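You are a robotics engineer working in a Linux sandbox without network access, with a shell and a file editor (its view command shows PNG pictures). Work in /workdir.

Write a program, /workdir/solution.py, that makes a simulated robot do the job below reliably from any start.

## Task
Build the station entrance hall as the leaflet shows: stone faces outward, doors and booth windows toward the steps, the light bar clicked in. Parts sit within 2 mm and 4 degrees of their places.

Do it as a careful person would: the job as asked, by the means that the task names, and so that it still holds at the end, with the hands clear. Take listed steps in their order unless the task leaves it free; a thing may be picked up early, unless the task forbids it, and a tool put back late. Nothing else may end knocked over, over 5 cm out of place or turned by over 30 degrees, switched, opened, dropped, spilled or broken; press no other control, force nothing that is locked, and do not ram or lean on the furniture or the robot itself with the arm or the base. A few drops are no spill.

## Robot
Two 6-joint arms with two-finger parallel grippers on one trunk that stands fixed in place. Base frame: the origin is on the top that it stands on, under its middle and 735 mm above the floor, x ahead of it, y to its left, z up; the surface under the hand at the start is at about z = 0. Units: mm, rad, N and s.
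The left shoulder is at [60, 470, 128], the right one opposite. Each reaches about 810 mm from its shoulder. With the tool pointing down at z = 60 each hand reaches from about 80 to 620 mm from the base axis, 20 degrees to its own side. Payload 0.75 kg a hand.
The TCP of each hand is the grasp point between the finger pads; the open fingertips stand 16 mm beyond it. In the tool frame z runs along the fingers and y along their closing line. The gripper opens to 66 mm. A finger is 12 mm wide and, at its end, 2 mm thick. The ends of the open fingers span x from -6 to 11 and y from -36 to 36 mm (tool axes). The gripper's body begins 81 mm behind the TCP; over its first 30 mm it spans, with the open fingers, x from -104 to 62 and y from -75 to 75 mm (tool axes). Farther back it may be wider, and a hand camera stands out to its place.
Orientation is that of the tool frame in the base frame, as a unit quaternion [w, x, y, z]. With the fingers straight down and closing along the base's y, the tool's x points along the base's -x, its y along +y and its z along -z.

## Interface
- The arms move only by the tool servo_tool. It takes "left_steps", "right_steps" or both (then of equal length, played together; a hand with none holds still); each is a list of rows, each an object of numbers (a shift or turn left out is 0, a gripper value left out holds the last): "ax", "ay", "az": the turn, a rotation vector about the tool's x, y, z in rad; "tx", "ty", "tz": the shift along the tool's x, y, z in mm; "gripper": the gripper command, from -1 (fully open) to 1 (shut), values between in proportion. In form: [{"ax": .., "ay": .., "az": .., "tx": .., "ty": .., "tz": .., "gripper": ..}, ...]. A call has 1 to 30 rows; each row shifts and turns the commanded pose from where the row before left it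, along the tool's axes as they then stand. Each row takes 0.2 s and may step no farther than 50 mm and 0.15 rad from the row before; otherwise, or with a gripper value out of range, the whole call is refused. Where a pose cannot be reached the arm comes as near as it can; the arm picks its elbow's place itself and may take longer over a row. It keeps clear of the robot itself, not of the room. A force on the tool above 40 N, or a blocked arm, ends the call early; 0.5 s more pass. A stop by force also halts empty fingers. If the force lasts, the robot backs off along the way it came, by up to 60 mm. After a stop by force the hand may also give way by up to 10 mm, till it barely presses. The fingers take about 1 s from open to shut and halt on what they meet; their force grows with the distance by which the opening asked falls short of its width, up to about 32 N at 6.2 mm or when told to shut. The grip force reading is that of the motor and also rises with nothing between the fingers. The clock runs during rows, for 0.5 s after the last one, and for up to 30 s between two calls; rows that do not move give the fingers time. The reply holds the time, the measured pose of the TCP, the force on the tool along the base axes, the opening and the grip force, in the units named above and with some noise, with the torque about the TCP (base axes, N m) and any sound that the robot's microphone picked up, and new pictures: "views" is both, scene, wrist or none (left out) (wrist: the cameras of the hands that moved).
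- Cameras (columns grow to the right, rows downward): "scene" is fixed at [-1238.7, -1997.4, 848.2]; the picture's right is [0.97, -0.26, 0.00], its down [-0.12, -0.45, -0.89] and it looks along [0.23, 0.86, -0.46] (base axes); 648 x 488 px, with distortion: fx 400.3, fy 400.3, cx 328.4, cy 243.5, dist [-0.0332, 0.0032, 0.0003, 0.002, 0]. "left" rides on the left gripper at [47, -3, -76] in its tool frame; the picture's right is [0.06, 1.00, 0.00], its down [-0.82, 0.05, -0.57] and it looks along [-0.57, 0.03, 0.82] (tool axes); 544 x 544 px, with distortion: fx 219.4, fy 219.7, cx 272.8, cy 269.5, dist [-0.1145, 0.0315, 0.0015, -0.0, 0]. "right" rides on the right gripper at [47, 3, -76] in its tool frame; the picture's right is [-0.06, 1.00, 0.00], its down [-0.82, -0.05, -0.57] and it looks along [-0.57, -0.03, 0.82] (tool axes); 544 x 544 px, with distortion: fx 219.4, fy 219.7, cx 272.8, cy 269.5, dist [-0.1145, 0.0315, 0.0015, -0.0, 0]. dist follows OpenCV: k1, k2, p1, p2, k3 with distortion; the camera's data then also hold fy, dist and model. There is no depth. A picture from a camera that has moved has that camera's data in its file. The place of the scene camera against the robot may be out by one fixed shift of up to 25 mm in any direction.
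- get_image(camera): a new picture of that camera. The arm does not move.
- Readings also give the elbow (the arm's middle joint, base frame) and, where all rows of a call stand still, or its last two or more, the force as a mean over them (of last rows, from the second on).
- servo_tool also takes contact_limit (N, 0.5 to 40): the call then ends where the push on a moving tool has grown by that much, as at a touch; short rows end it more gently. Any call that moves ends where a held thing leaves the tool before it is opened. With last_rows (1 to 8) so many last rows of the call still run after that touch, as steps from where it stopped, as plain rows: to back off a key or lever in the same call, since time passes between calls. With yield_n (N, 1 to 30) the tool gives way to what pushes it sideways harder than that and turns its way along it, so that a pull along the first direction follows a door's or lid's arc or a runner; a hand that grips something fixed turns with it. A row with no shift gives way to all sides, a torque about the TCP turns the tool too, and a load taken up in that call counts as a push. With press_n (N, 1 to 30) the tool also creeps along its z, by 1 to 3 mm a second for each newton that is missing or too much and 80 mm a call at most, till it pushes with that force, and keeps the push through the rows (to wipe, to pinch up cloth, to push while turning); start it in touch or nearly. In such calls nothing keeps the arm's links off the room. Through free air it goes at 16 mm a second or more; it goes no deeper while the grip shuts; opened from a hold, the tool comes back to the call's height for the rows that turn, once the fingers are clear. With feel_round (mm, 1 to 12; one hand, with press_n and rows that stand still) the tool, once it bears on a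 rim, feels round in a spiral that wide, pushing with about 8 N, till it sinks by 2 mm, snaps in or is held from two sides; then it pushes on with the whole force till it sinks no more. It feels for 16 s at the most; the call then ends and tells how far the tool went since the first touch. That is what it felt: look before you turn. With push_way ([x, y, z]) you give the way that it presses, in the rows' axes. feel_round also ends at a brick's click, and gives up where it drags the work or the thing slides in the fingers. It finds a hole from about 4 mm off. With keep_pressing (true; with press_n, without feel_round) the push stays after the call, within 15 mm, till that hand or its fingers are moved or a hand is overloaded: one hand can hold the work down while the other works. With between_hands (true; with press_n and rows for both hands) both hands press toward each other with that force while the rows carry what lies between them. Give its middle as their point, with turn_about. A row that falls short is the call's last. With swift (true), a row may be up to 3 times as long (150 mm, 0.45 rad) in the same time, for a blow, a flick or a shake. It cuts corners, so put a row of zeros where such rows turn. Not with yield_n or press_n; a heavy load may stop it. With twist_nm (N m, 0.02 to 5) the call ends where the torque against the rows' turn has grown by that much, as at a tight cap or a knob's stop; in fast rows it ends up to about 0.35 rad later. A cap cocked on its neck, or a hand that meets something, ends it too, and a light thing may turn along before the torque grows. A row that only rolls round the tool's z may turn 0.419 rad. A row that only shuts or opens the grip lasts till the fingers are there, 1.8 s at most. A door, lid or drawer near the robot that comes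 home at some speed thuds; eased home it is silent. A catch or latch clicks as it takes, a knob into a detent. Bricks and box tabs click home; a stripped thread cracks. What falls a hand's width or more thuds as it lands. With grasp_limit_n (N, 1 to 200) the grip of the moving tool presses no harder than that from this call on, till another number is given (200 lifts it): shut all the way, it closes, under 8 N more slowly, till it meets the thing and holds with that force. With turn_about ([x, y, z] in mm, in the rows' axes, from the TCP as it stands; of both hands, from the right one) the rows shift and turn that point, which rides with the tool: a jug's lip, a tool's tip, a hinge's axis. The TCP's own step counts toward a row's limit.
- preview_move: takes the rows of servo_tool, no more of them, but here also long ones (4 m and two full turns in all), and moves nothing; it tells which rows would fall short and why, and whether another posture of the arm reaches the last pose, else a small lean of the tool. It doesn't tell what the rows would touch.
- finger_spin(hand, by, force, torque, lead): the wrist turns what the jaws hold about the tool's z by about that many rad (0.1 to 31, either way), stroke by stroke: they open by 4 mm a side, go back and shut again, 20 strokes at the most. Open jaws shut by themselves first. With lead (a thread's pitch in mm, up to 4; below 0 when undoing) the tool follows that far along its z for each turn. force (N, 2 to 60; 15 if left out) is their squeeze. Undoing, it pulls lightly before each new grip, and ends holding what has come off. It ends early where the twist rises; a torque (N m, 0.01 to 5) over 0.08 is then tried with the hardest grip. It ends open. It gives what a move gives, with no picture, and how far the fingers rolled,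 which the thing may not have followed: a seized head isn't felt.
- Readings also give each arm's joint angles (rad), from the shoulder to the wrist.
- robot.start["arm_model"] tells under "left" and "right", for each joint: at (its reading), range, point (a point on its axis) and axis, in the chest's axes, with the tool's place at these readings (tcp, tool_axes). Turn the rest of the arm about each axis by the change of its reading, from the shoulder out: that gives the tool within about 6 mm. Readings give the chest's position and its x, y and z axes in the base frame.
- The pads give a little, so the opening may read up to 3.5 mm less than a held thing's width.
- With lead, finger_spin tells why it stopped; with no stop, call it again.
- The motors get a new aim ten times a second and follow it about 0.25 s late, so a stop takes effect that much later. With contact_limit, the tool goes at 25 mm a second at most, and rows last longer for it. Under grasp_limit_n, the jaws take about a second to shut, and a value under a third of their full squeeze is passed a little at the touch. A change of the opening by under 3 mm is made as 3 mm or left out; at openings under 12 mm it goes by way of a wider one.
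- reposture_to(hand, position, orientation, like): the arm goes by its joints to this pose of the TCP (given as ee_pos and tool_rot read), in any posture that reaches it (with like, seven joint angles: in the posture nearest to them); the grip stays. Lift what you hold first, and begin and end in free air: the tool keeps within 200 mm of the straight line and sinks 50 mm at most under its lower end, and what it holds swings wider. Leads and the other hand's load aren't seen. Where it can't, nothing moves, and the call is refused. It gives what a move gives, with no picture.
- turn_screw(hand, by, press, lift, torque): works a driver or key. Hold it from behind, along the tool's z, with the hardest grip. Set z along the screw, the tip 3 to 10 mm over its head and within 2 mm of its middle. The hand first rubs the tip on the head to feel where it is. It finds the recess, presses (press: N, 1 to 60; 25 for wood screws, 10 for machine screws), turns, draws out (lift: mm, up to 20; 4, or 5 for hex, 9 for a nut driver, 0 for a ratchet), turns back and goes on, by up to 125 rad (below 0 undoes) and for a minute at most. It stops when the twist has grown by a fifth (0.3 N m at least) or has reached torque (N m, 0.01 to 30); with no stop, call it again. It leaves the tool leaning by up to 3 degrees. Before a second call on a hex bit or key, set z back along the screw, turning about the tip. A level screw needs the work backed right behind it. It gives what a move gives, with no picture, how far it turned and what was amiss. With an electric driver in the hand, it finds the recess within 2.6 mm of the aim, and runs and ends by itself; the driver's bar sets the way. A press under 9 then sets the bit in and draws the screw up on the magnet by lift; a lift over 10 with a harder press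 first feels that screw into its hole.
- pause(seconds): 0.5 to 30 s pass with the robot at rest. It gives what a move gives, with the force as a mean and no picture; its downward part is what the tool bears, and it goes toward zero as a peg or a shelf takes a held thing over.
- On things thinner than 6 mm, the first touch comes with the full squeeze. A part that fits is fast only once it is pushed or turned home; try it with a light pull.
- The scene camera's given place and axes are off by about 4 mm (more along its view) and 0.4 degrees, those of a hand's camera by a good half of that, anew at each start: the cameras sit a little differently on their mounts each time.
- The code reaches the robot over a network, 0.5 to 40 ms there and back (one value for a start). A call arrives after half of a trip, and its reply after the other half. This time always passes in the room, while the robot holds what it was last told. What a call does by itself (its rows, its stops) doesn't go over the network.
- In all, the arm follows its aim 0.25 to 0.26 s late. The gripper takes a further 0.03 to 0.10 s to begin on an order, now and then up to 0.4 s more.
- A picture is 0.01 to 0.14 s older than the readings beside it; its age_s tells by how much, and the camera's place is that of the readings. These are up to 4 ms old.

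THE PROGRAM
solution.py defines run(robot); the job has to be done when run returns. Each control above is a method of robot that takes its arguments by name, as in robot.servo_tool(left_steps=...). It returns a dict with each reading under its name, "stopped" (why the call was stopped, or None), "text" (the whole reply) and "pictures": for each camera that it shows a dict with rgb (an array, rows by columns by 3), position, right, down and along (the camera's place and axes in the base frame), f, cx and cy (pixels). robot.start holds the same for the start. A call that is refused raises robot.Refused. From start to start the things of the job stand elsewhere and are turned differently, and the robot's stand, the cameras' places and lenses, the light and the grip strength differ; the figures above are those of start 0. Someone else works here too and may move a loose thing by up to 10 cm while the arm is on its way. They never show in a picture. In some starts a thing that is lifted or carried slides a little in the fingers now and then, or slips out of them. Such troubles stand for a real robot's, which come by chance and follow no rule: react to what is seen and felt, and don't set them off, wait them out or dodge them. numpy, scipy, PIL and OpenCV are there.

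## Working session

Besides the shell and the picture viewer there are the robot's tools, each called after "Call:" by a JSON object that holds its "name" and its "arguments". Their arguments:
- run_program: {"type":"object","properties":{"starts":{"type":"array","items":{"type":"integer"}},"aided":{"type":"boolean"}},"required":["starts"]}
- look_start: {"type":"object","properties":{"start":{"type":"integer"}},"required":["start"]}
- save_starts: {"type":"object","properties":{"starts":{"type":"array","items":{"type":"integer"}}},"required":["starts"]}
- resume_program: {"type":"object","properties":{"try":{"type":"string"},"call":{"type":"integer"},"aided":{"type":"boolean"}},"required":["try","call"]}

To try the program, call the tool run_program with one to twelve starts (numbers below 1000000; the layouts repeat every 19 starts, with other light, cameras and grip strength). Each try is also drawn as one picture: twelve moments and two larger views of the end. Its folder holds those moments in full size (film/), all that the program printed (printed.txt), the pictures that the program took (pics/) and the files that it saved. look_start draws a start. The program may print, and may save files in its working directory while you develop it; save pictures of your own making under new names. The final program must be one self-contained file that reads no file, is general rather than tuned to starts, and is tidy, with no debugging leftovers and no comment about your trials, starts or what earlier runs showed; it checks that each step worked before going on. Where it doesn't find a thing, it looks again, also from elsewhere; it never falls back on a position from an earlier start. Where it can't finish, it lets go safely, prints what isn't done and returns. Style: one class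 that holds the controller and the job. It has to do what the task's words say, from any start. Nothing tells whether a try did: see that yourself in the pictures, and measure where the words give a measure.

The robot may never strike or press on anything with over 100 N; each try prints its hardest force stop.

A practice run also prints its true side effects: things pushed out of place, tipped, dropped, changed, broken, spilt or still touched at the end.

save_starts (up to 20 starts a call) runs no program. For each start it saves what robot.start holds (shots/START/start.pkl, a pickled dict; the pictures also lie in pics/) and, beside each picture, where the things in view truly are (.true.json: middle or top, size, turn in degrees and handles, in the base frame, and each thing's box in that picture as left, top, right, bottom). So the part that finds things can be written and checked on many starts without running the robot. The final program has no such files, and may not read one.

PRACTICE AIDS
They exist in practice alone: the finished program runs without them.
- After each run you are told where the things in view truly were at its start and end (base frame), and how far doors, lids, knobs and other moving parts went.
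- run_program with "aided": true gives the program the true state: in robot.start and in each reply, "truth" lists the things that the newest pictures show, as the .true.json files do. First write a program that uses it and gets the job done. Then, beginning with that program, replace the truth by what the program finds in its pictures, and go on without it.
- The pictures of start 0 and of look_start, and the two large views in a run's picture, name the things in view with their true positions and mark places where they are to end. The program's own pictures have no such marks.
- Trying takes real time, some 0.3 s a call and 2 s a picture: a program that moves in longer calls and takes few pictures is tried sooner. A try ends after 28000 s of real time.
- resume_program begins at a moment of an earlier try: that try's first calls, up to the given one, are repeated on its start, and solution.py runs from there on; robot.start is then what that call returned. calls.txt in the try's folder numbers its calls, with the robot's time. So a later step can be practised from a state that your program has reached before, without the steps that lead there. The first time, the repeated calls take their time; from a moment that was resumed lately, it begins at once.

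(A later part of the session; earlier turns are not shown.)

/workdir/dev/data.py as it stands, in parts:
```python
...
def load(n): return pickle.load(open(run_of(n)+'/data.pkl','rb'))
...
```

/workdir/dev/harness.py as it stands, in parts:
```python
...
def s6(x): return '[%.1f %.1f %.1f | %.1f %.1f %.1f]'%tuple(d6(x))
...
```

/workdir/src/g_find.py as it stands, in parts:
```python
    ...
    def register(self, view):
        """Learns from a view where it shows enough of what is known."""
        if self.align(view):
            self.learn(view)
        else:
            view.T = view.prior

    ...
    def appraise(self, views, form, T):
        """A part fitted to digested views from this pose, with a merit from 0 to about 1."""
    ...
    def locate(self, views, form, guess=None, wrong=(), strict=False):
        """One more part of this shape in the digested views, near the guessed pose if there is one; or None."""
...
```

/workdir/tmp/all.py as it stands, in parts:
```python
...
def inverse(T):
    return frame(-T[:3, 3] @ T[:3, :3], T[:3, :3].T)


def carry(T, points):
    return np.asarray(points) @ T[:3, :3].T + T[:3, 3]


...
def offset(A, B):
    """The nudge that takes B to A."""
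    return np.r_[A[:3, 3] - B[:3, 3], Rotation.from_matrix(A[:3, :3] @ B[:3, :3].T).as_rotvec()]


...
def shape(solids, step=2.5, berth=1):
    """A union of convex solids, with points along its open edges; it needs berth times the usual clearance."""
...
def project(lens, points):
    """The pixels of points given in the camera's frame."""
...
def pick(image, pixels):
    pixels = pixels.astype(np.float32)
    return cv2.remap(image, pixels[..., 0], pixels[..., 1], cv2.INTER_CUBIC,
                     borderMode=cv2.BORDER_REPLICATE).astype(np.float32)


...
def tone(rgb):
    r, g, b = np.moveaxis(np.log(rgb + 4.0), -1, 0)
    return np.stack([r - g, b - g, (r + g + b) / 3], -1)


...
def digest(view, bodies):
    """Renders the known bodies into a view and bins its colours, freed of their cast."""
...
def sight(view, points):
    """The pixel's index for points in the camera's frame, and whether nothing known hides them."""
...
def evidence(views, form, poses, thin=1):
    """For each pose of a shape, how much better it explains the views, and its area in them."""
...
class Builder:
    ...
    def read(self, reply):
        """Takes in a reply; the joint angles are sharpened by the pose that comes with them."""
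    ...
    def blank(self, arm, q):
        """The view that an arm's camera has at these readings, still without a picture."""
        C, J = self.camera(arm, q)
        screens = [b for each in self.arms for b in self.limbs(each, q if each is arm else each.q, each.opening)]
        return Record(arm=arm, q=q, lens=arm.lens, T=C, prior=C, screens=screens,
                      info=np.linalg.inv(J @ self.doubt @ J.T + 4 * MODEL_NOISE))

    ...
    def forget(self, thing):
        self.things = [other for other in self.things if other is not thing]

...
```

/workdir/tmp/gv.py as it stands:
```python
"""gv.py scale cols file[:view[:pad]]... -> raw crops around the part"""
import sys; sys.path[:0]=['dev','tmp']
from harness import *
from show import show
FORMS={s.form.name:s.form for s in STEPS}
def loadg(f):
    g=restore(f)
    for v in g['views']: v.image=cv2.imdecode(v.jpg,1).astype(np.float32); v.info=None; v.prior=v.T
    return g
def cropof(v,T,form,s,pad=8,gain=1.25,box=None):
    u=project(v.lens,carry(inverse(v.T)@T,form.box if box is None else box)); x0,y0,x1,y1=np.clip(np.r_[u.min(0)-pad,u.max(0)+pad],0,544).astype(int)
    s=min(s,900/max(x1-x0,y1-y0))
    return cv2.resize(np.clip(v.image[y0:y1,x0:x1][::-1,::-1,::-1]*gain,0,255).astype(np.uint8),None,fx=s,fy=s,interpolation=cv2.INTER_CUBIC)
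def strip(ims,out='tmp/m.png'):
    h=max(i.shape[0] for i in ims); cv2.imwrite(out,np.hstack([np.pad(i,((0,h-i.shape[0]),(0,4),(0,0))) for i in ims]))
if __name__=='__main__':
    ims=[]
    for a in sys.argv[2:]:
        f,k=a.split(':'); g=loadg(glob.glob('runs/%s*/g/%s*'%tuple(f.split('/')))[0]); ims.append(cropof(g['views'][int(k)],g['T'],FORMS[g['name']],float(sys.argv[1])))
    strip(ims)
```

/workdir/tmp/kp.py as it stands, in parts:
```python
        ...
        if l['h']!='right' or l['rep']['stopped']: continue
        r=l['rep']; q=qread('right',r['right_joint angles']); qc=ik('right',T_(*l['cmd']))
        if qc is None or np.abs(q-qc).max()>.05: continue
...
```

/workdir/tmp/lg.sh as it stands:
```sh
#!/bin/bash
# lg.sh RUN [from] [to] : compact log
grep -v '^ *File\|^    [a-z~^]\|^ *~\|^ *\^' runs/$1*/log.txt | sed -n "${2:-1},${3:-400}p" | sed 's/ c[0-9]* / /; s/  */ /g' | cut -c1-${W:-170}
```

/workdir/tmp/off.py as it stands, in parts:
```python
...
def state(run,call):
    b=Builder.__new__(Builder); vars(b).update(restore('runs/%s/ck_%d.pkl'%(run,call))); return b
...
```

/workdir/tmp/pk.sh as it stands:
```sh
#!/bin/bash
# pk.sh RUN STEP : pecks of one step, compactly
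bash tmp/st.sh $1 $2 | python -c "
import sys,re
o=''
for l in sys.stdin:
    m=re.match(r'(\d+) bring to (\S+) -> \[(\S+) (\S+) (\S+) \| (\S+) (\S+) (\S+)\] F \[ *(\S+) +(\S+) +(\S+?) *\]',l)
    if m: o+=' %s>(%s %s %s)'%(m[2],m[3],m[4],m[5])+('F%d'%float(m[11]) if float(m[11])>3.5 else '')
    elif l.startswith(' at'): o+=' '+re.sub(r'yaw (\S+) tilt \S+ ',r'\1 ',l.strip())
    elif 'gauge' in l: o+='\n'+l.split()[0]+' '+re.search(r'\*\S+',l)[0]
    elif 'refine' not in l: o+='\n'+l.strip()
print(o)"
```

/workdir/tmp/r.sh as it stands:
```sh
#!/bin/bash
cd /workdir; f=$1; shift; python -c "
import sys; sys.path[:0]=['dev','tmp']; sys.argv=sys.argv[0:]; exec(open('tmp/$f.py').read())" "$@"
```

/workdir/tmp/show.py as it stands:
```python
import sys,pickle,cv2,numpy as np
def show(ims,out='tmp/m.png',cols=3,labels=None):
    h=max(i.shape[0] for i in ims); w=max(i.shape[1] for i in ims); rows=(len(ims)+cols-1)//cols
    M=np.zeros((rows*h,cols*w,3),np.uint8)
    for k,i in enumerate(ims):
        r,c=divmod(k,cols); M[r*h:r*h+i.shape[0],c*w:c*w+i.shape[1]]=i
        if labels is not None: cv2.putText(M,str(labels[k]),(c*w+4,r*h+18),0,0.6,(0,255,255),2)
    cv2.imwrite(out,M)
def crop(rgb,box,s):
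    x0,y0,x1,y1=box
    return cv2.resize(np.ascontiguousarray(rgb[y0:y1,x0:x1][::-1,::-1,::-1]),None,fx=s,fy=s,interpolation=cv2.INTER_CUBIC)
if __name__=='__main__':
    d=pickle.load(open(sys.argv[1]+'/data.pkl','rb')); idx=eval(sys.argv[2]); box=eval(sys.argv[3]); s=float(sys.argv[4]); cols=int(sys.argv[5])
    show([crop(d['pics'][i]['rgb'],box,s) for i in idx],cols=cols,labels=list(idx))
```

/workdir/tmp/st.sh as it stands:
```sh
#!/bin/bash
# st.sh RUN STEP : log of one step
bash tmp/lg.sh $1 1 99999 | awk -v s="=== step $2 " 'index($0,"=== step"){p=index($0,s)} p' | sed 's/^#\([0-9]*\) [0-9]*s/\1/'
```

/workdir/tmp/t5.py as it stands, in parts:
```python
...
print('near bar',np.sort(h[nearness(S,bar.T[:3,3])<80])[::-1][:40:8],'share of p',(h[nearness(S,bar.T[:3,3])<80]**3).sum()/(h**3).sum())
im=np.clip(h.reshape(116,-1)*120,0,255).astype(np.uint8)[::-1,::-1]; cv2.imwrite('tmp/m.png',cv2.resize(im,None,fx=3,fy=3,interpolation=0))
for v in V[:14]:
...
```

```bash
cd /workdir && echo "--9"; bash tmp/st.sh 031_start9 2 | grep -v "bring\|refine" | cut -c1-220; echo "--12"; bash tmp/pk.sh 031_start12 13 | cut -c1-400
```

```text
--9
137 === step 2 booth
146 inspect booth merit 0.72 share 0.69 at (158.9 -9.4 15.4) yaw -147.8 tilt 88.6 truth [159. -10. 16.] -165 88
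148 take right booth point [ 0 0 30] axis [-0. -1. -0.] cost 3.5 tool z [ 0.15 0.03 -0.99] x [-0.96 -0.25 -0.15]
157 taken opening 18.7 [-0.5 0.0 -1.0 | -0.0 -0.0 -0.0]
157 set down at [ 170. -208. 16.] up [-1. 0. 0.]
160 gauge n 27 *0.86/-0.9(0.5) 0.86/-0.9(0.6) 0.60/-0.9(10.4) change [0.1 -0.1 -0.3 | 0.3 -0.2 -0.2] cams 0.5/0.90
 at (162.5 -216.2 36.9) yaw 72.8 tilt 90.4 truth [ 162. -217. 38.] 43 91
172 inspect booth merit 0.69 share 0.71 at (161.6 -217.8 14.9) yaw 6.6 tilt 87.3 truth [ 162. -219. 16.] 179 88
172 take right booth point [ 0 0 30] axis [0. 1. 0.] cost 2.0 tool z [ 0.73 -0.02 -0.68] x [-0.68 0.01 -0.74]
181 taken opening 18.7 [0.1 -0.0 0.8 | 0.0 -0.0 0.0]
185 watch from [-85. 174. 130.] 2
187 gauge n 41 *0.74/1.5(0.9) 0.73/1.5(1.0) 0.71/1.6(0.9) change [0.1 -0.9 -0.3 | -1.2 0.1 -0.1] cams 0.4/0.88 0.5/0.85
 at (377.0 -198.9 53.6) yaw -89.9 tilt 1.6 truth [ 376. -199. 54.] 90 3 BAD goal [-5.4 0.8 19.6 | -1.0 1.3 0.1]
191 gauge n 42 *0.76/1.4(0.2) 0.76/1.4(0.2) 0.76/1.5(2.0) change [0.1 0.1 -0.0 | 0.1 0.1 -0.1] cams 0.2/0.87 0.3/0.86
 at (383.2 -199.1 42.2) yaw -90.0 tilt 0.2 truth [ 382. -200. 42.] 90 1 BAD goal [1.2 1.0 8.2 | 0.2 -0.1 -0.0]
195 press False (-0.4 0.1 -0.3)F10 (-0.5 0.1 -0.2)F3
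197 gauge n 31 *0.75/1.4(0.3) 0.76/1.5(0.5) 0.77/1.5(2.2) change [0.2 0.2 -0.0 | 0.4 0.1 -0.1] cams 0.3/0.86 0.1/0.86
 at (382.1 -200.4 33.7) yaw -89.3 tilt 0.5 truth [ 381. -201. 34.] 91 0 BAD goal [0.2 -0.4 -0.3 | 0.2 -0.5 0.7]
202 gauge n 53 *0.76/2.0(0.5) 0.76/2.0(0.9) 0.75/2.1(1.2) change [-0.2 -0.4 -0.3 | 0.0 0.2 0.3] cams 0.3/0.88 0.1/0.86
 at (381.9 -200.4 33.7) yaw -89.7 tilt 0.2 truth [ 381. -201. 34.] 91 0 BAD goal [-0.2 -0.4 -0.3 | 0.0 0.2 0.3]
Trying again: the booth has not stayed in its place.
211 inspect booth merit 0.98 share 0.90 at (381.9 -200.2 33.8) yaw 90.6 tilt 0.0 truth [ 381. -201. 34.] 91 0
211 take right booth point [ 0 0 30] axis [0. 1. 0.] cost 0.5 tool z [ 0. 0. -1.] x [ 0.01 -1. 0. ]
221 taken opening 18.0 [-1.1 -0.0 -0.5 | 0.0 -0.3 -0.0]
225 watch from [-89. 175. 126.] 2
227 gauge n 50 *0.75/2.0(1.7) 0.75/2.0(2.1) 0.71/2.0(2.1) change [-0.2 0.7 1.5 | -0.5 0.6 -0.0] cams 0.2/0.89 0.3/0.86
 at (381.8 -199.5 61.2) yaw -90.3 tilt 0.8 truth [ 381. -200. 61.] -91 2 goal [-0.5 0.4 27.2 | -0.1 0.8 -0.3]
231 gauge n 49 *0.74/1.7(0.4) 0.74/1.7(0.4) 0.74/1.7(0.4) change [-0.2 0.4 0.2 | 0.5 0.6 -0.0] cams 0.3/0.88 0.3/0.85
 at (381.8 -199.1 42.6) yaw -90.2 tilt 0.7 truth [ 381. -200. 42.] -91 2 goal [-0.2 1.1 8.7 | 0.7 0.2 -0.2]
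236 press False (-0.2 0.0 -0.2)F8 (-0.2 0.0 -0.1)F-0
238 gauge n 39 *0.77/1.4(0.3) 0.77/1.4(0.4) 0.73/1.4(0.9) change [-0.2 -0.3 -0.1 | -0.3 0.5 -0.0] cams 0.3/0.88 0.3/0.86
 at (382.1 -200.1 34.3) yaw -89.9 tilt 0.5 truth [ 381. -201. 34.] -90 1 goal [0.1 -0.2 0.3 | -0.4 -0.2 0.1]
243 gauge n 64 *0.87/2.0(0.4) 0.87/2.0(0.5) 0.76/2.0(4.2) change [-0.1 -0.3 -0.4 | 0.1 0.0 -0.1] cams 0.4/0.88 0.3/0.86
 at (381.9 -200.3 33.6) yaw -90.1 tilt 0.1 truth [ 381. -201. 34.] -90 0 goal [-0.1 -0.3 -0.4 | 0.1 0.0 -0.1]
--12

658 === step 13 ceiling frame
668 inspect ceiling frame merit 1.04 share 0.84 at (275.0 -435.2 20.5) yaw -90.1 tilt 0.0 truth [ 275. -435. 20.] -90 0
668 take right ceiling frame point [ 0 -14 12] axis [-0. -1. -0.] cost 0.0 tool z [ 0. 0. -1.] x [-0.04 -1. 0. ]
677 taken opening 15.4 [0.6 -0.0 -0.5 | 0.0 0.1 0.0]
681 watch from [ 71. 256. 86.] 2
683 *0.55/1.1(1.0) at (351.4 -198.2 152.8) -89.6 truth [ 352. -252. 153.] -90 1 BAD goal [-0.6 1.7 25.8 | -0.6 0.2 0.4] 12.0>(0.3 0.2 12.6) 10.0>(0.1 -0.3 10.4)
687 *0.56/0.8(1.2) at (352.2 -199.4 136.8) -90.0 truth [ 352. -255. 137.] -90 0 BAD goal [0.2 0.6 9.8 | -0.3 -0.2 0.0] 4.5>(0.1 -0.0 5.9)F7 9.0>(-1.5 -2.0 7.6) 4.5>(1.5 0.5 5.1)F9 9.0>(-0.9 -2.1 6.0) 10.0>(-0.6 1.1 10.9)
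694 *0.56/0.8(2.6) at (351.6 -199.3 137.7) -90.5 truth [ 351. -254. 137.] -91 2 BAD goal [-0.8 0.7 10.7 | -0.2 1.8 -0.5] 4.5>(1.1 -0.2 6.8) 2.8>(0.8 1.4 6.5)F8 9.0>(-0.7 -1.9 8.4) 4.5>(-0.1 1.6 6.3)F6 9.0>(-1.3 -1.1 8.2) 10.0>(0.8 -0.2 9.5)
702 *0.56/0.8(3.4) at (352.6 -199.7 136.6) -90.1 truth [ 352. -255. 137.] -90 1 BAD goal [0.6 0.1 9.6 | -0.8 0.3 -0.1] 4.5>(-0.0 0.4 6.8) 2.8>(1.6 1.3 6.5)F10 9.0>(-1.2 -1.5 8.4) 4.5>(0.9 0.5 6.7)F8 9.0>(-1.4 -1.6 8.6) 10.0>(0.2 -0.1 9.1)
710 *0.57/0.7(3.5) at (352.3 -200.0 136.0) -90.4 truth [ 352. -255. 136.] -90 1 BAD goal [0.3 -0.1 9.0 | -0.7 0.2 -0.4] 4.5>(-2.0 -0.4 8.0) 2.8>(-2.2 -2.1 6.5)F8 9.0>(-1.8 -2.5 8.5) 4.5>(-0.7 0.3 6.4)F7 9.0>(-1.7 -2.5 11.1) 10.0>(1.2 0.6 10.2)
718 *0.56/0.7(4.4) at (353.0 -199.9 136.8) -90.0 truth [ 353. -255. 137.] -90 0 BAD goal [1.1 -0.0 9.8 | -0.7 -0.5 -0.0] 4.5>(-0.1 1.9 7.2) 9.0>(0.0 -1.6 9.1) 4.5>(2.2 -0.4 6.2)F7 9.0>(-1.1 -0.2 9.1) 10.0>(1.0 0.7 12.2)
725 *0.54/0.8(2.2) at (352.8 -200.2 140.0) -90.3 truth [ 353. -254. 139.] -90 1 BAD goal [0.9 -0.3 13.0 | 0.0 -0.6 -0.3] 4.5>(-1.8 0.7 6.8)F6 9.0>(-2.6 -1.0 8.0) 4.5>(-0.5 0.8 6.8)F7 9.0>(-2.0 -0.4 7.1) 10.0>(-0.9 1.4 9.9)
732 *0.58/0.4(3.8) at (351.0 -199.1 136.0) -89.9 truth [ 351. -252. 136.] -90 1 BAD goal [-1.0 0.8 8.9 | -0.8 0.2 0.1] 4.5>(-0.2 -1.5 7.5) 2.8>(-0.1 -3.5 5.9)F5 9.0>(-2.1 -2.0 8.8) 4.5>(0.4 -1.6 6.1)F3 2.8>(0.9 -0.8 6.0)F8 9.0>(-0.9 -3.8 9.0) 10.0>(0.4 0.6 10.1)
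741 *0.58/0.7(3.8) at (352.4 -200.0 137.3) -90.2 truth [ 352. -253. 138.] -90 1 BAD goal [0.3 -0.2 10.2 | -0.8 0.5 -0.2] 4.5>(0.8 1.7 7.3) 2.8>(1.7 2.2 6.5)F6 9.0>(-0.8 -0.0 10.0) 4.5>(0.5 -0.2 6.1)F4 2.8>(1.5 0.7 6.3)F8 9.0>(1.1 0.3 6.3) 10.0>(0.1 0.1 8.8)
750 *0.58/0.5(3.9) at (352.2 -200.1 136.1) -89.8 truth [ 352. -252. 136.] -90 1 BAD goal [0.2 -0.3 9.1 | -0.9 0.1 0.2] 4.5>(-0.9 -0.7 7.8)F3 2.8>(-1.6 -1.2 6.2)F7 9.0>(-3.0 -1.4 8.1) 4.5>(-1.5 0.7 6.4)F4 2.8>(-1.4 0.4 6.3)F7 9.0>(-2.2 -1.6 9.1) 10.0>(-0.1 -0.4 9.4)
759 *0.56/0.7(2.3) at (351.8 -201.4 137.0) -89.8 truth [ 352. -253. 137.] -90 0 BAD goal [-0.2 -1.4 10.0 | -0.1 -0.0 0.1] 4.5>(1.7 0.4 7.1)F8 9.0>(0.7 -2.4 9.4) 4.5>(0.7 -0.1 6.7)F7 9.0>(-0.2 -2.9 9.5) 10.0>(0.3 -1.1 9.9)
766 *0.55/0.7(3.1) at (352.5 -201.0 136.6) -90.5 truth [ 352. -253. 137.] -91 1 BAD goal [0.5 -1.2 9.6 | -0.8 0.0 -0.5] 4.5>(-0.6 1.1 7.2) 2.8>(-0.2 1.9 6.7)F10 9.0>(-2.1 0.9 10.8) 4.5>(0.5 1.4 6.2)F8 9.0>(-0.8 -0.5 8.6) 10.0>(-0.1 0.6 10.0)
774 *0.56/0.6(2.2) at (351.6 -198.6 137.3) -90.1 truth [ 351. -251. 137.] -90 0 BAD goal [-0.3 1.4 10.3 | 0.1 0.0 -0.1] 4.5>(-0.8 -2.0 7.6) 2.8>(-0.1 -2.0 7.3)F6 9.0>(-2.4 -2.9 7.2) 4.5>(-2.0 -2.2 6.8)F5 9.0>(-2.1 -3.6 7.0)
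Trying again: the ceiling frame does not go into its place.
782 set down at [ 130. -142. 0.] up [0. 0. 1.]
786 *0.53/0.1(4.8) at (115.9 -153.2 31.3) 92.8 truth [ 114. -101. 34.] 93 3 BAD
797 inspect ceiling frame merit 0.88 share 0.83 at (115.5 -98.0 10.7) yaw 92.2 tilt 0.0 truth [116. -99. 11.] 92 0
797 take right ceiling frame point [ 0 -14 12] axis [0. 1. 0.] cost 0.0 tool z [ 0. 0. -1.] x [ 0. -1. 0.]
807 taken opening 15.0 [0.8 0.0 0.2 | -0.0 0.0 0.0]
812 watch from [ 61. 215. 68.] 2
814 *0.75/2.1(0.8) at (349.1 -201.6 155.3) -90.7 truth [ 349. -202. 155.] -91 1 goal [-3.0 -1.2 28.3 | 1.2 0.1 -0.7] 12.0>(-1.3 -2.0 8.7) 10.0>(-1.5 -1.3 7.5)
818 *0.77/2.3(0.7) at (350.5 -201.0 134.6) -90.2 truth [ 350. -202. 134.] -90 0 goal [-1.6 -1.0 7.6 | -0.2 0.4 -0.2] 4.5>(0.6 1.1 4.7) 2.8>(0.6 1.1 3.5) 0.0>(0.5 1.1 0.4)F4
823 press False (-0.1 0.0 -0.1)F8 (-0.3 -0.1 0.1)F0
825 *0.75/2.2(0.7) at (352.4 -199.1 127.1) -89.8 truth [ 352. -200. 127.] -90 0 goal [0.5 0.9 0.1 | 0.1 -0.1 0.2] 0.1>(-0.7 0.1 1.1)
828 *0.77/2.2(0.7) at (351.2 -200.1 127.9) -90.1 truth [ 351. -201. 128.] -90 0 goal [-0.8 -0.1 0.9 | 0.1 0.1 -0.1] 0.9>(-0.2 -0.0 0.6)
831 *0.77/2.3(0.7) at (352.0 -199.9 127.5) -90.1 truth [ 352. -200. 127.] -90 0 goal [0.0 0.1 0.5 | -0.1 0.1 -0.1]
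836 *0.79/2.3(0.7) at (352.6 -199.6 127.0) -90.0 truth [ 352. -200. 127.] -90 0 goal [0.6 0.4 -0.0 | 0.1 -0.1 -0.0]
```

```bash
cd /workdir && sed -i 's/runs\/\$1\*/runs\/$1/' tmp/lg.sh; cat tmp/lg.sh; bash tmp/st.sh 031_start12 13 | head -8 | cut -c1-200; echo; bash tmp/st.sh 031_start14 99 | cut -c1-200; echo; bash tmp/pk.sh 031_start10 6 | cut -c1-420; grep -h "refine share" runs/031*/log.txt | awk '{print $6}' | sort -n | head -30 | tr '\n' ' '
```

```text
#!/bin/bash
# lg.sh RUN [from] [to] : compact log
grep -v '^ *File\|^    [a-z~^]\|^ *~\|^ *\^' runs/$1/log.txt | sed -n "${2:-1},${3:-400}p" | sed 's/ c[0-9]* / /; s/  */ /g' | cut -c1-${W:-170}
658 === step 13 ceiling frame
668 inspect ceiling frame merit 1.04 share 0.84 at (275.0 -435.2 20.5) yaw -90.1 tilt 0.0 truth [ 275. -435. 20.] -90 0
668 take right ceiling frame point [ 0 -14 12] axis [-0. -1. -0.] cost 0.0 tool z [ 0. 0. -1.] x [-0.04 -1. 0. ]
672 refine share 0.59 n 399 [5.5 -0.9 0.2 | 0.0 0.0 -1.6]
674 refine share 0.57 n 440 [-0.2 -0.2 -0.4 | 0.0 0.0 0.0]
677 taken opening 15.4 [0.6 -0.0 -0.5 | 0.0 0.1 0.0]
681 watch from [ 71. 256. 86.] 2
683 gauge n 511 *0.55/1.1(1.0) 0.55/1.2(1.7) 0.29/1.6(20.5) change [0.1 0.2 0.7 | 0.1 -0.1 0.2] cams 0.3/0.64 0.6/0.70

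57 === step 99 way
65 inspect light bar merit 0.92 share 0.80 at (458.6 -300.1 13.6) yaw -90.1 tilt 0.0
67 take right light bar point [0 0 5] axis [0. 1. 0.] cost 2.3 tool z [-0.01 -0.5 -0.87] x [ 0.02 0.87 -0.5 ]
71 refine share 0.10 n 113 [-5.3 0.2 0.0 | 0.0 0.0 -6.2]
Trying again: the light bar is no longer where it was.
78 inspect dome merit 0.63 share 0.51 at (450.4 -404.8 24.1) yaw 88.9 tilt 0.0
78 take right dome point [0 0 8] axis [0. 1. 0.] cost 0.0 tool z [ 0. 0. -1.] x [-0.04 -1. 0. ]
82 refine share 0.59 n 21 [-0.0 0.3 0.2 | 0.0 0.0 0.0]
84 refine share 0.36 n 23 [0.0 0.2 0.1 | 0.0 0.0 -0.0]
87 taken opening 22.8 [0.2 -0.0 0.0 | 0.0 0.0 -0.0]
87 set down at [ 174. -208. 0.] up [0. 0. 1.]
91 gauge n 17 *0.66/2.9(1.1) 0.67/2.8(1.5) 0.48/3.2(5.1) change [0.0 0.5 1.0 | 0.5 0.1 0.0] cams 1.2/0.68
 at (154.6 -214.8 31.0) yaw -88.6 tilt 1.3
103 inspect light bar merit 0.95 share 0.83 at (448.5 -202.2 12.9) yaw -90.2 tilt 0.0
103 take right light bar point [0 0 5] axis [-0. -1. -0.] cost 0.0 tool z [ 0. 0. -1.] x [-0.03 -1. 0. ]
107 refine share 0.91 n 157 [-1.1 0.3 1.3 | 0.0 0.0 0.2]
109 refine share 0.90 n 175 [0.1 0.1 0.3 | 0.0 0.0 0.1]
113 taken opening 11.8 [-0.5 0.0 -1.4 | -0.0 -0.1 -0.0]
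113 set down at [ 152. -120. 0.] up [0. 0. 1.]
116 gauge n 144 0.88/0.4(0.3) 0.88/0.4(0.4) *0.88/1.0(0.7) change [0.5 -0.4 -0.1 | 0.3 -0.0 -0.2] cams 0.0/0.00
 at (135.5 -122.6 20.3) yaw -119.4 tilt 1.3


387 === step 6 door wall
390 take right door wall point [ 0 0 84] axis [0. 1. 0.] cost 0.1 tool z [ 0.01 0.17 -0.98] x [0.03 0.98 0.17]
401 taken opening 4.8 [0.2 -0.0 -2.3 | 0.0 -0.1 0.0]
405 watch from [-93. 213. 173.] 2
407 *0.54/0.3(19.8) at (329.4 -201.2 77.5) -90.7 truth [ 329. -199. 71.] -91 0 BAD goal [-8.7 -0.6 11.5 | 0.4 0.3 -0.7] 11.0>(-9.4 -0.7 11.5)F4 9.0>(3.9 -1.2 10.6)F8
411 *0.58/0.6(6.8) at (340.2 -201.2 70.6) -90.1 truth [ 335. -200. 71.] -90 6 BAD goal [2.4 -1.4 4.7 | -0.1 0.0 -0.1] 3.5>(0.3 -0.5 4.5)F5 8.0>(-3.1 -1.5 4.9)F3 3.5>(1.5 -0.1 4.7)F12 8.0>(-4.3 -0.8 5.0) 9.0>(-1.8 0.2 9.1)
418 *0.74/0.9(5.3) at (335.0 -199.4 74.8) -89.5 truth [ 335. -198. 75.] -89 2 goal [-4.6 0.8 8.8 | 0.0 2.0 0.5] 3.5>(-0.7 0.9 3.5) 1.8>(-0.3 1.0 2.3) 0.0>(2.1 1.8 2.1)F9
423 press False (-0.5 0.0 -0.1)F10 (-0.9 -0.2 0.1)F-1
425 *0.79/1.2(5.1) at (338.3 -197.7 68.3) -90.1 truth [ 338. -197. 69.] -90 2 goal [1.1 3.5 2.3 | 1.4 -0.6 -0.1] 8.0>(-0.4 2.9 6.1) 9.0>(-0.5 0.8 7.7)
429 *0.76/1.0(4.7) at (337.7 -199.0 73.5) -89.8 truth [ 337. -198. 74.] -90 0 goal [-0.0 1.1 7.5 | 0.1 -0.1 0.2] 3.5>(0.1 1.3 3.6)F4 1.8>(0.4 1.4 3.1)F4 0.4>(0.4 1.6 1.9)F6 0.0>(2.3 1.8 2.0)F6
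435 press False (-0.4 0.0 0.0)F9 (-0.4 0.0 0.0)F-1
437 *0.78/1.1(4.9) at (339.1 -197.5 68.4) -90.0 truth [ 338. -196. 69.] -90 2 goal [1.7 3.7 2.4 | 1.4 -0.4 0.0] 8.0>(1.6 2.4 8.1) 9.0>(-0.3 0.4 8.0)
441 *0.78/1.2(5.4) at (337.3 -199.4 73.7) -90.0 truth [ 337. -198. 74.] -90 1 goal [-0.8 1.0 7.7 | 0.4 0.4 0.0] 3.5>(-1.2 0.5 4.6) 1.8>(-0.5 0.9 3.7) 0.4>(-0.9 0.4 2.1)F6 0.0>(1.0 0.4 2.3)
447 press False (-0.5 0.0 -0.1)F6 (-0.5 0.0 -0.1)F-2
449 *0.74/0.9(3.6) at (339.1 -198.9 68.4) -89.9 truth [ 338. -198. 69.] -90 2 goal [2.1 2.3 2.5 | 1.4 -0.9 0.1] 8.0>(1.9 2.5 7.0) 9.0>(-1.3 0.7 7.8)
453 *0.74/0.8(2.3) at (337.0 -199.0 74.1) -89.8 truth [ 336. -198. 74.] -90 1 goal [-0.3 0.9 8.1 | -0.1 -0.6 0.2] 3.5>(1.6 4.2 5.0) 8.0>(0.9 -0.5 8.9) 3.5>(1.8 -0.5 4.0) 1.8>(1.6 -0.8 2.8) 0.4>(1.6 -0.4 0.9) 0.0>(-0.1 -0.4 0.6)
461 press False (-0.5 -0.5 -0.5)F6 (-0.5 -0.4 -0.5)F-0
463 *0.79/0.8(1.2) at (338.0 -200.8 65.7) -90.2 truth [ 338. -200. 66.] -90 0 goal [0.5 -1.0 -0.3 | -0.2 -0.4 -0.2]
468 *0.81/0.7(0.7) at (337.5 -199.8 66.2) -90.2 truth [ 338. -200. 66.] -90 0 goal [-0.1 0.1 0.2 | -0.2 -0.2 -0.2]
0.10 0.36 0.41 0.41 0.42 0.45 0.47 0.47 0.48 0.50 0.50 0.50 0.51 0.51 0.51 0.52 0.52 0.53 0.53 0.53 0.53 0.54 0.54 0.54 0.54 0.54 0.55 0.55 0.55 0.55 
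```

```bash
cd /workdir && cat > tmp/slide.py <<'E'
"""slide.py RUN... : changes of a held part's true position relative to the read tool pose"""
import pickle,glob,sys,numpy as np
from scipy.spatial.transform import Rotation as Ro
for f in sorted(sum([glob.glob('runs/%s/calls.pkl'%a) for a in sys.argv[1:]],[])):
    L=pickle.load(open(f,'rb')); last={}; out=[]
    for n,k,kw,r in L:
        for h in('right','left'):
            if h+'_ee_pos' not in r or not r.get('truth'): continue
            if r[h+'_gripper_force']<8: last.pop(h,None); continue
            p=np.array(r[h+'_ee_pos']); R=Ro.from_quat(np.roll(r[h+'_tool_rot'],-1)).as_matrix()
            if h not in last:
                C=[t for t in r['truth'] if 'podium' not in t['name'] and 'board' not in t['name']]
                if not C: continue
                t=min(C,key=lambda t:np.linalg.norm((t['centre']-p)[:2])); 
                if np.linalg.norm((t['centre']-p)[:2])>45: continue
            else:
                C=[t for t in r['truth'] if t['name']==last[h][0]]
                if not C: continue
                t=min(C,key=lambda t:np.linalg.norm(t['centre']-p-R@last[h][1]))
            v=(t['centre']-p)@R
            if h in last and np.linalg.norm(v-last[h][1])>5: out.append('#%d %s %s z%d tilt %d>%d'%(n,t['name'],(v-last[h][1]).round().astype(int),p[2],last[h][2],t['tilt']))
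            last[h]=(t['name'],v,t['tilt'])
    print(f.split('/')[1],'; '.join(out))
E
python tmp/slide.py '031*' '030*' '025*' '026*' '028*' | cut -c1-700
```

```text
025_start10 #254 window wall [-5  3  1] z148 tilt 0>1; #347 window wall [ 1  0 27] z134 tilt 0>0
026_start10 #263 short side wall [-2  4  0] z251 tilt 0>14
028_start10 #301 short side wall [ 4 -5 14] z151 tilt 0>2; #372 column [-4  4 -1] z164 tilt 1>13; #425 column [-4  5  0] z163 tilt 1>1; #447 column [7 4 0] z119 tilt 1>2
030_start0 #76 double bench [5 1 1] z62 tilt 0>1; #114 double bench [  9 -12   1] z61 tilt 0>1; #154 ticket booth [  6 -14   3] z84 tilt 0>1; #192 window wall [-13   5  -1] z200 tilt 1>15; #193 window wall [-2 -5  1] z143 tilt 15>1; #234 short side wall [-18   1  -2] z214 tilt 0>13; #235 short side wall [ 8 -8  0] z135 tilt 13>1; #268 short side wall [11 -6  2] z140 tilt 0>1; #356 column [-19   1  -2] z143 tilt 0>14; #357 column [ 9 -6  1] z138 tilt 14>1; #392 column [-18   3   0] z138 tilt 0>1; #475 column [-19   4   0] z143 tilt 0>1; #531 column [-19   5  -1] z137 tilt 0>0; #566 column [-18   7  -1] z160 tilt 0>3; #602 column [-20   4  -2] z135 tilt 0>1; #642 ceiling frame [ 6 -1  0] z164 
030_start10 
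030_start4 #158 ticket booth [0 5 0] z158 tilt 0>14; #211 window wall [-5  3  2] z198 tilt 1>15; #245 short side wall [-7  3 -1] z221 tilt 1>15; #281 short side wall [ 4 -4  2] z132 tilt 0>1; #348 column [-7  3 -1] z143 tilt 0>15; #385 column [-6  4  0] z142 tilt 1>1; #420 column [-8  4  0] z142 tilt 1>1; #455 column [-8  4  0] z136 tilt 0>0; #573 column [-1 -5  0] z113 tilt 1>2; #596 column [ 7 -1 -1] z153 tilt 0>1; #631 column [-6  6  1] z171 tilt 0>9; #669 column [-7  4  2] z139 tilt 1>0
030_start6 #78 double bench [-2  4  2] z64 tilt 0>2; #117 double bench [-7  1 -1] z60 tilt 0>1; #156 ticket booth [-3  4  2] z82 tilt 0>1; #196 window wall [-11   0  -2] z180 tilt 1>13; #229 short side wall [-11  -5  -1] z213 tilt 1>13; #230 short side wall [ 6 -2  0] z134 tilt 13>1; #271 short side wall [10  0  3] z136 tilt 0>1; #307 door wall [-5  2  2] z133 tilt 0>1; #339 column [-11  -5   0] z141 tilt 1>14; #340 column [7 1 0] z137 tilt 14>1; #373 column [-5  2  3] z139 tilt 0>1; #406 column [-4  2  2] z138 tilt 1>1; #439 column [-4  3  2] z136 tilt 0>1; #472 column [-16   1   1] z164 tilt 0>7; #507 column [-15   1  -4] z129 tilt 0>1; #616 column [7 6 5] z137 tilt 2>19; #643 column [-1 1
031_start1 #81 column [ -45  -80 -141] z35 tilt 0>0; #83 column [ -2   1 -19] z19 tilt 0>0; #84 column [ 4 -2 -4] z16 tilt 0>0; #105 double bench [-9  7  0] z62 tilt 0>1
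031_start10 #322 short side wall [-3  4  0] z217 tilt 1>15; #401 door wall [-3 -1 23] z123 tilt 0>0; #409 door wall [-1 -6 -1] z133 tilt 0>6; #483 column [-4  3 -1] z161 tilt 0>14; #522 column [-3  5  0] z138 tilt 1>0; #650 column [-2  5 -1] z166 tilt 0>3; #737 ceiling frame [0 2 7] z163 tilt 1>1
031_start12 #117 double bench [ 5 -1  0] z72 tilt 0>0; #118 double bench [-2  8  2] z67 tilt 0>1; #203 double bench [-10  11   1] z61 tilt 0>1; #288 window wall [13 -4  2] z177 tilt 0>11; #325 short side wall [16 -1  1] z217 tilt 0>14; #326 short side wall [-7  7  0] z136 tilt 14>0; #374 short side wall [-11   6  -2] z134 tilt 1>2; #445 column [-8 -5  2] z139 tilt 0>1; #522 column [16 -6 -1] z157 tilt 1>1; #561 column [17 -5 -2] z145 tilt 0>0; #598 column [17 -6  0] z165 tilt 0>3; #635 column [-17  -1   2] z137 tilt 1>20; #636 column [-1  7  1] z134 tilt 20>1; #684 door wall [ -1   1 -13] z150 tilt 0>0; #690 door wall [ 3  3 -3] z143 tilt 0>0; #692 door wall [4 0 5] z149 tilt 0>0; #695 door 
031_start14 #182 double bench [17 -6  1] z196 tilt 0>1; #183 double bench [-6 -9  0] z61 tilt 1>1; #222 ticket booth [-5  5  1] z78 tilt 1>1; #257 window wall [-4 -7  5] z235 tilt 0>1; #258 window wall [-6  0  3] z133 tilt 1>1; #293 short side wall [13  9  2] z217 tilt 0>14; #294 short side wall [-11   1   5] z136 tilt 14>1; #300 short side wall [0 0 5] z123 tilt 1>2; #337 short side wall [-14  -2   0] z216 tilt 0>2; #380 door wall [-6  2  0] z137 tilt 0>1; #416 column [10  8  3] z143 tilt 1>17; #417 column [-8 -4  0] z136 tilt 17>1; #461 column [12  8  2] z139 tilt 0>1; #497 column [14  8  1] z139 tilt 0>1; #535 column [17  6  0] z140 tilt 0>1; #572 column [19  3  0] z147 tilt 0>1; #633 col
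031_start16 #79 ticket booth [ -7 -63 -56] z32 tilt 0>0; #81 ticket booth [  3  -2 -15] z18 tilt 0>0; #109 double bench [4 4 6] z79 tilt 23>20; #110 double bench [-5  8 -2] z31 tilt 20>2; #136 double bench [-8 -2  2] z61 tilt 0>1; #185 double bench [-6 -2  9] z56 tilt 1>1; #224 ticket booth [9 1 2] z101 tilt 0>1; #262 window wall [9 1 7] z187 tilt 0>13; #263 window wall [-2  5  0] z134 tilt 13>0; #299 short side wall [10  5  4] z218 tilt 1>15; #300 short side wall [-9  3  1] z136 tilt 15>0; #335 short side wall [-9 -2  4] z129 tilt 0>1; #379 door wall [ 5 -2  2] z134 tilt 0>1; #422 column [8 8 3] z145 tilt 0>15; #423 column [-8 -2  1] z141 tilt 15>1; #461 column [10  7  2] z136 tilt 1>1; #50
031_start17 #171 double bench [-4  7  3] z36 tilt 0>90; #195 double bench [-9  6  2] z50 tilt 97>3; #302 ticket booth [-13 -11 -15] z169 tilt 0>1; #303 ticket booth [ 2 -5  0] z55 tilt 1>1; #367 window wall [ 5 -2  4] z181 tilt 0>8; #408 short side wall [ 6 -2  5] z218 tilt 0>11; #514 column [ 4 -3  0] z143 tilt 1>14; #705 column [ 4 -3 -2] z129 tilt 0>1; #892 column [ 14  54 -24] z171 tilt 0>0; #897 column [ -3   1 -15] z157 tilt 0>0; #901 column [-1  0 -5] z151 tilt 0>0; #903 column [ 0  0 -6] z143 tilt 0>0; #986 clock turret [-5 -1 -1] z239 tilt 0>1
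031_start2 #77 light bar [ 6 -5  0] z65 tilt 1>1; #102 double bench [5 7 1] z65 tilt 0>1; #146 double bench [ 8 -2 -1] z65 tilt 23>3; #197 ticket booth [ 3 -5  1] z152 tilt 0>29; #198 ticket booth [-6 -3  0] z116 tilt 29>15; #238 window wall [ 7 -3  2] z187 tilt 0>13; #276 short side wall [9 0 1] z217 tilt 0>14; #277 short side wall [-4  4  1] z137 tilt 14>0; #318 short side wall [-6  3  1] z131 tilt 1>1; #411 column [8 1 1] z145 tilt 1>14; #457 column [8 0 1] z134 tilt 0>1; #494 column [10 -1  1] z141 tilt 0>1; #530 column [ 9 -3  0] z142 tilt 1>1; #575 column [11 -2  2] z168 tilt 0>2; #612 column [-9  0  2] z141 tilt 1>21; #709 light bar [ 7 -2  1] z186 tilt 0>1; #848 dome [-2  6  3] z280 
031_start3 #768 clock turret [-5  7 -1] z243 tilt 86>17
031_start8 #86 double bench [ 1 11  3] z64 tilt 0>1; #153 double bench [-21   5   0] z66 tilt 95>12; #177 double bench [7 6 0] z65 tilt 0>0; #216 ticket booth [-4 10  0] z108 tilt 0>1; #252 window wall [ 8 -7 -4] z180 tilt 0>11; #290 short side wall [10 -7 -1] z220 tilt 0>14; #291 short side wall [-1  7  0] z138 tilt 14>0; #349 short side wall [ 4 -8 -3] z231 tilt 0>1; #447 column [10 -7 -2] z144 tilt 0>14; #448 column [-1  7  0] z138 tilt 14>1; #484 column [  9 -10  -1] z142 tilt 1>1; #521 column [ 9 -9 -1] z143 tilt 0>1; #558 column [  9 -11  -1] z149 tilt 0>1; #665 column [10 -8 -4] z211 tilt 0>1; #884 clock turret [15 -8  1] z266 tilt 86>16; #927 dome [-4  5 -1] z257 tilt 0>1
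031_start9 #75 double bench [ 2 -5  0] z67 tilt 0>1; #117 double bench [ 4 -1  4] z68 tilt 0>1; #183 ticket booth [  1 -12   4] z77 tilt 88>2; #295 short side wall [ 1 -6  0] z218 tilt 0>14; #411 column [ 2 -6  0] z142 tilt 0>14; #554 column [ 0 -6  0] z167 tilt 0>1; #679 column [ -2 -55 -22] z171 tilt 0>0; #684 column [  2  -2 -15] z157 tilt 0>0; #688 column [-1  3 -6] z150 tilt 0>0; #690 column [-1 -2 -7] z142 tilt 0>0; #813 clock turret [ -1   0 -16] z238 tilt 0>0
```

```bash
cd /workdir && cat tmp/off.py; ls runs/031_start16/pics | tail -24 | head -12; ls runs/031_start16/pics | wc -l; du -sh runs; df -h . | tail -1; tail -5 runs/031_start16/calls.txt
```

```text
import sys; sys.path[:0]=['dev','tmp']
from harness import *
def state(run,call):
    b=Builder.__new__(Builder); vars(b).update(restore('runs/%s/ck_%d.pkl'%(run,call))); return b
def who(b,arm,q,op=None):
    bodies=b.limbs(arm,q,arm.opening if op is None else op); bodies+=[body(arm.held.shape,bodies[0].T@arm.hold)] if arm.held else []
    return sorted((round(float(clearance(cloud([x])[None],[o])[0]),1),i,IDS.get(id(o.shape))) for i,x in enumerate(bodies) for o in b.obstacles(arm))[:3]
732_right.json
732_right.png
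733_left.json
733_left.png
739_right.json
739_right.png
742_right.json
742_right.png
747_right.json
747_right.png
750_right.json
750_right.png
388
3.6G	runs
/dev/vda        252G  5.3G   76G   7% /
721 1125.4 s preview_move
722 1129.3 s servo_tool
723 1129.3 s get_image
724 1131.7 s preview_move
725 1136.2 s servo_tool
```

```bash
cd /workdir && cat >> tmp/off.py <<'E'
class Tape:
    """pictures and readings of a finished run"""
    def __init__(s,run):
        s.run=run; s.L=pickle.load(open('runs/%s/calls.pkl'%run,'rb')); s.shots=[n for n,k,_,_ in s.L if k=='get_image']
        s.files=[f for f in sorted(glob.glob('runs/%s/pics/*.png'%run),key=lambda f:int(os.path.basename(f).split('_')[0])) if not os.path.basename(f).startswith('000')]
    def between(s,a,z): return [n for n in s.shots if a<n<=z]
    def goto(s,b,call):
        b.read([r for n,k,_,r in s.L if n<=call and 'right_joint angles' in r][-1])
    def view(s,b,call,register=True):
        s.goto(b,call); f=s.files[s.shots.index(call)]; arm=b.right if 'right' in f else b.left
        v=b.blank(arm,arm.q); v.image=cv2.imread(f)[...,::-1].copy()
        if register: b.register(v)
        return v
    def truth(s,call,name): return [t for n,k,_,r in s.L if n==call for t in r.get('truth') or [] if name in t['name']]
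def wire(v,things,s=3,pad=30):
    U=[project(v.lens,carry(inverse(v.T)@t.T,t.shape.points)) for t in things]; A=np.vstack(U); x0,y0,x1,y1=np.clip(np.r_[A.min(0)-pad,A.max(0)+pad],0,544).astype(int)
    s=min(s,700/max(x1-x0,y1-y0)); im=cv2.resize(np.ascontiguousarray(v.image[y0:y1,x0:x1,::-1]).astype(np.uint8),None,fx=s,fy=s,interpolation=cv2.INTER_CUBIC)
    for u,c in zip(U,((0,0,255),(255,0,0),(0,160,0))):
        for p in ((u-[x0,y0]+.5)*s).astype(int): cv2.circle(im,tuple(map(int,p)),0,c,-1)
    return im[::-1,::-1]
def strip(ims,out='tmp/m.png'):
    h=max(i.shape[0] for i in ims); cv2.imwrite(out,np.hstack([np.pad(i,((0,h-i.shape[0]),(0,4),(0,0))) for i in ims]))
E
cat > tmp/t2.py <<'E'
from off import *
b=state('031_start16',682); tp=Tape('031_start16'); C=tp.between(682,691); print(C)
t=[t for t in b.things if t.shape is BAR][0]; b.forget(t); V=[tp.view(b,c) for c in C]
for v in V: digest(v,b.scenery+b.things); print(v.arm.name,v.T[:3,3].round(),v.share,v.count)
a=b.appraise(V,BAR,t.T); print(t.T[:3,3],s6(offset(a.T,t.T)),a.merit,a.share,evidence(V,BAR,np.array([a.T,t.T])))
f=b.locate(V,BAR,t.T); print(f.T[:3,3],f.merit,f.share,evidence(V,BAR,f.T[None]))
strip([wire(v,[a]) for v in V]+[wire(v,[f]) for v in V[:1]])
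E
bash tmp/r.sh t2
```

```text
[688, 691]
right [ 116. -321.  171.] 0.8110683624528491 55.137666458819666
right [  31. -257.  145.] 0.7962856569088747 105.8380866562491
[ 131.1  -275.02    0.78] [0.5 -0.6 -0.8 | 0.0 0.2 -0.2] 0.0 0.8228866149184121 (array([2277.43, 3774.11]), array([6291.26, 6347.65]))
[ 131.11 -273.21   11.47] 0.8157708096967335 0.838579473827527 (array([7183.02]), array([4651.74]))
```

View /workdir/tmp/m.png

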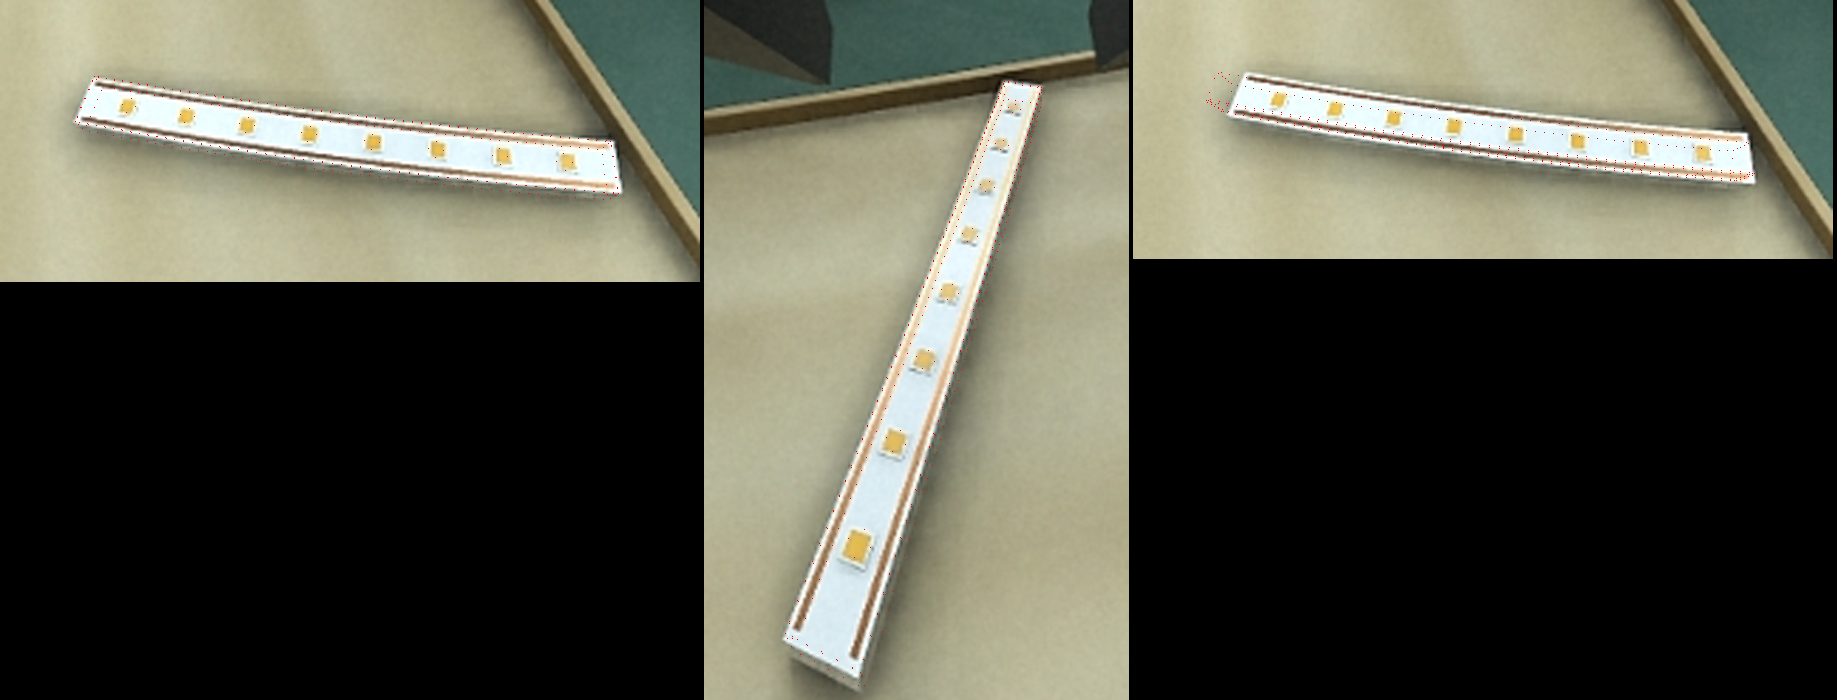

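```bash
cd /workdir && cat > tmp/t2.py <<'E'
from gv import *
rows=[]; ims=[]
for f in sorted(glob.glob('runs/03[01]*/g/*lightbar*'))[::3]:
    g=loadg(f); T=g['T']
    for v in g['views']:
        M=inverse(v.T)@T
        if M[2,3]>260: continue
        tones=tone(v.image[:ROWS]); digest(v,g['others']); plain=np.isin(v.stuff,(MAT,TABLE)); ti=(tones[::2,::2].reshape(-1,3)-tone(COLOURS)[v.stuff])[plain]; ti=ti[(np.abs(ti)<(.2,.16,.6)).all(1)]; ti=np.median(ti,0) if len(ti)>2000 else 0*X
        def col(P,n):
            P=carry(M,np.array(P,float)); _,seen,d=sight(v,P); ok=seen&(-(P@(M[:3,:3]@n))/d>.35)
            return (np.exp(np.median(np.log(pick(v.image,project(v.lens,P)[None])[0][ok]+4),0)-ti[2]-np.array([ti[0],0,ti[1]])+(ti[0]+ti[1])/3)-4).round() if ok.sum()>1 else None
        print(f[5:22],v.hand[0],'top',col([((k-3)*17.12,0,7.9) for k in range(7)],Z),'led',col([((k-3.5)*17.12,0,8.1) for k in range(8)],Z),'side',col([((k-3)*17.12,6.6,4) for k in range(7)],Y),col([((k-3)*17.12,-6.6,4) for k in range(7)],-Y))
        if len(ims)<5 and v.hand=='right' and 'take' in f:
            gx,gy=np.meshgrid(np.arange(-80,80,.125),np.arange(-10,10,.125)); ims.append(pick(v.image,project(v.lens,carry(M,np.stack([gx,gy,gx*0+7.9],-1))))[...,::-1])
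cv2.imwrite('tmp/m.png',np.vstack(ims))
E
bash tmp/r.sh t2
```

```text
030_start0/g/0685 l top [212. 229. 232.] led [219. 173.  71.] side None None
030_start0/g/0713 r top [228. 241. 246.] led [226. 183.  71.] side None None
030_start0/g/0729 r top [210. 224. 226.] led [215. 177.  69.] side None None
030_start0/g/0729 l top [205. 218. 223.] led [197. 173. 110.] side None None
031_start1/g/0072 r top [221. 239. 242.] led [228. 187.  83.] side None None
031_start10/g/078 r top [225. 235. 237.] led [229. 185.  75.] side None None
031_start10/g/079 r top [220. 230. 224.] led [228. 192.  78.] side None None
031_start10/g/079 l top None led None side None None
031_start10/g/081 r top [216. 228. 228.] led [228. 190.  76.] side None None
031_start10/g/081 l top None led [199. 181. 130.] side None None
031_start12/g/008 r top [216. 239. 240.] led [231. 193.  89.] side None None
031_start12/g/085 r top [127. 122.  94.] led [120.  87.  29.] side None None
031_start12/g/087 r top [155. 167. 170.] led [190. 153.  58.] side None None
031_start12/g/087 l top [260. 271. 274.] led [253. 234. 178.] side None [116. 122. 115.]
031_start12/g/088 r top [157. 169. 173.] led [190. 152.  57.] side None None
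031_start12/g/088 l top [260. 272. 274.] led [241. 219. 163.] side None [116. 123. 117.]
031_start14/g/007 r top [119. 125. 112.] led [128. 151. 139.] side None None
031_start14/g/011 r top [200. 211. 215.] led [202. 167.  79.] side None None
031_start14/g/073 r top [233. 242. 243.] led [233. 192.  83.] side None None
031_start14/g/073 l top None led None side None [144. 149. 137.]
031_start14/g/074 r top [233. 242. 241.] led [228. 190.  81.] side None None
031_start14/g/074 l top [262. 275. 277.] led [249. 241. 214.] side None [ 98. 104.  97.]
031_start16/g/007 r top [218. 235. 237.] led [214. 176.  76.] side None None
031_start17/g/006 r top [215. 231. 231.] led [217. 181.  73.] side None None
031_start17/g/088 r top [202. 213. 217.] led [201. 159.  67.] side None None
031_start17/g/091 r top [209. 220. 221.] led [219. 177.  71.] side None None
031_start17/g/091 l top None led [200. 184. 148.] side None None
031_start2/g/0071 r top [218. 234. 236.] led [223. 181.  76.] side None None
031_start2/g/0704 r top [198. 210. 215.] led [201. 161.  61.] side None None
031_start2/g/0730 r top [193. 205. 207.] led [208. 168.  72.] side None None
031_start2/g/0730 l top [205. 217. 221.] led [177. 166. 140.] side None None
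031_start3/g/0071 r top [200. 215. 217.] led [201. 166.  75.] side None None
031_start3/g/0669 r top [198. 209. 212.] led [198. 166.  63.] side None None
031_start3/g/0693 r top [210. 226. 228.] led [219. 183.  73.] side None None
031_start3/g/0693 l top [225. 237. 243.] led [193. 180. 144.] side None None
031_start3/g/0704 r top [245. 256. 255.] led [245. 204.  96.] side None None
031_start3/g/0704 l top [241. 251. 248.] led [207. 194. 154.] side None None
031_start8/g/0757 r top [228. 249. 254.] led [240. 194.  82.] side None None
031_start8/g/0757 l top [259. 271. 274.] led [249. 229. 179.] side [160. 166. 153.] None
031_start8/g/0774 r top [230. 247. 250.] led [241. 195.  83.] side None None
031_start8/g/0774 l top [239. 255. 257.] led [232. 215. 169.] side [110. 116. 107.] None
031_start9/g/0670 r top [215. 229. 234.] led [220. 178.  78.] side None None
031_start9/g/0687 r top [219. 233. 227.] led [223. 185.  72.] side None None
031_start9/g/0687 l top [216. 230. 236.] led [223. 196. 120.] side [143. 146. 134.] None[ WARN:0@17.028] global loadsave.cpp:1063 imwrite_ Unsupported depth image for selected encoder is fallbacked to CV_8U.
```

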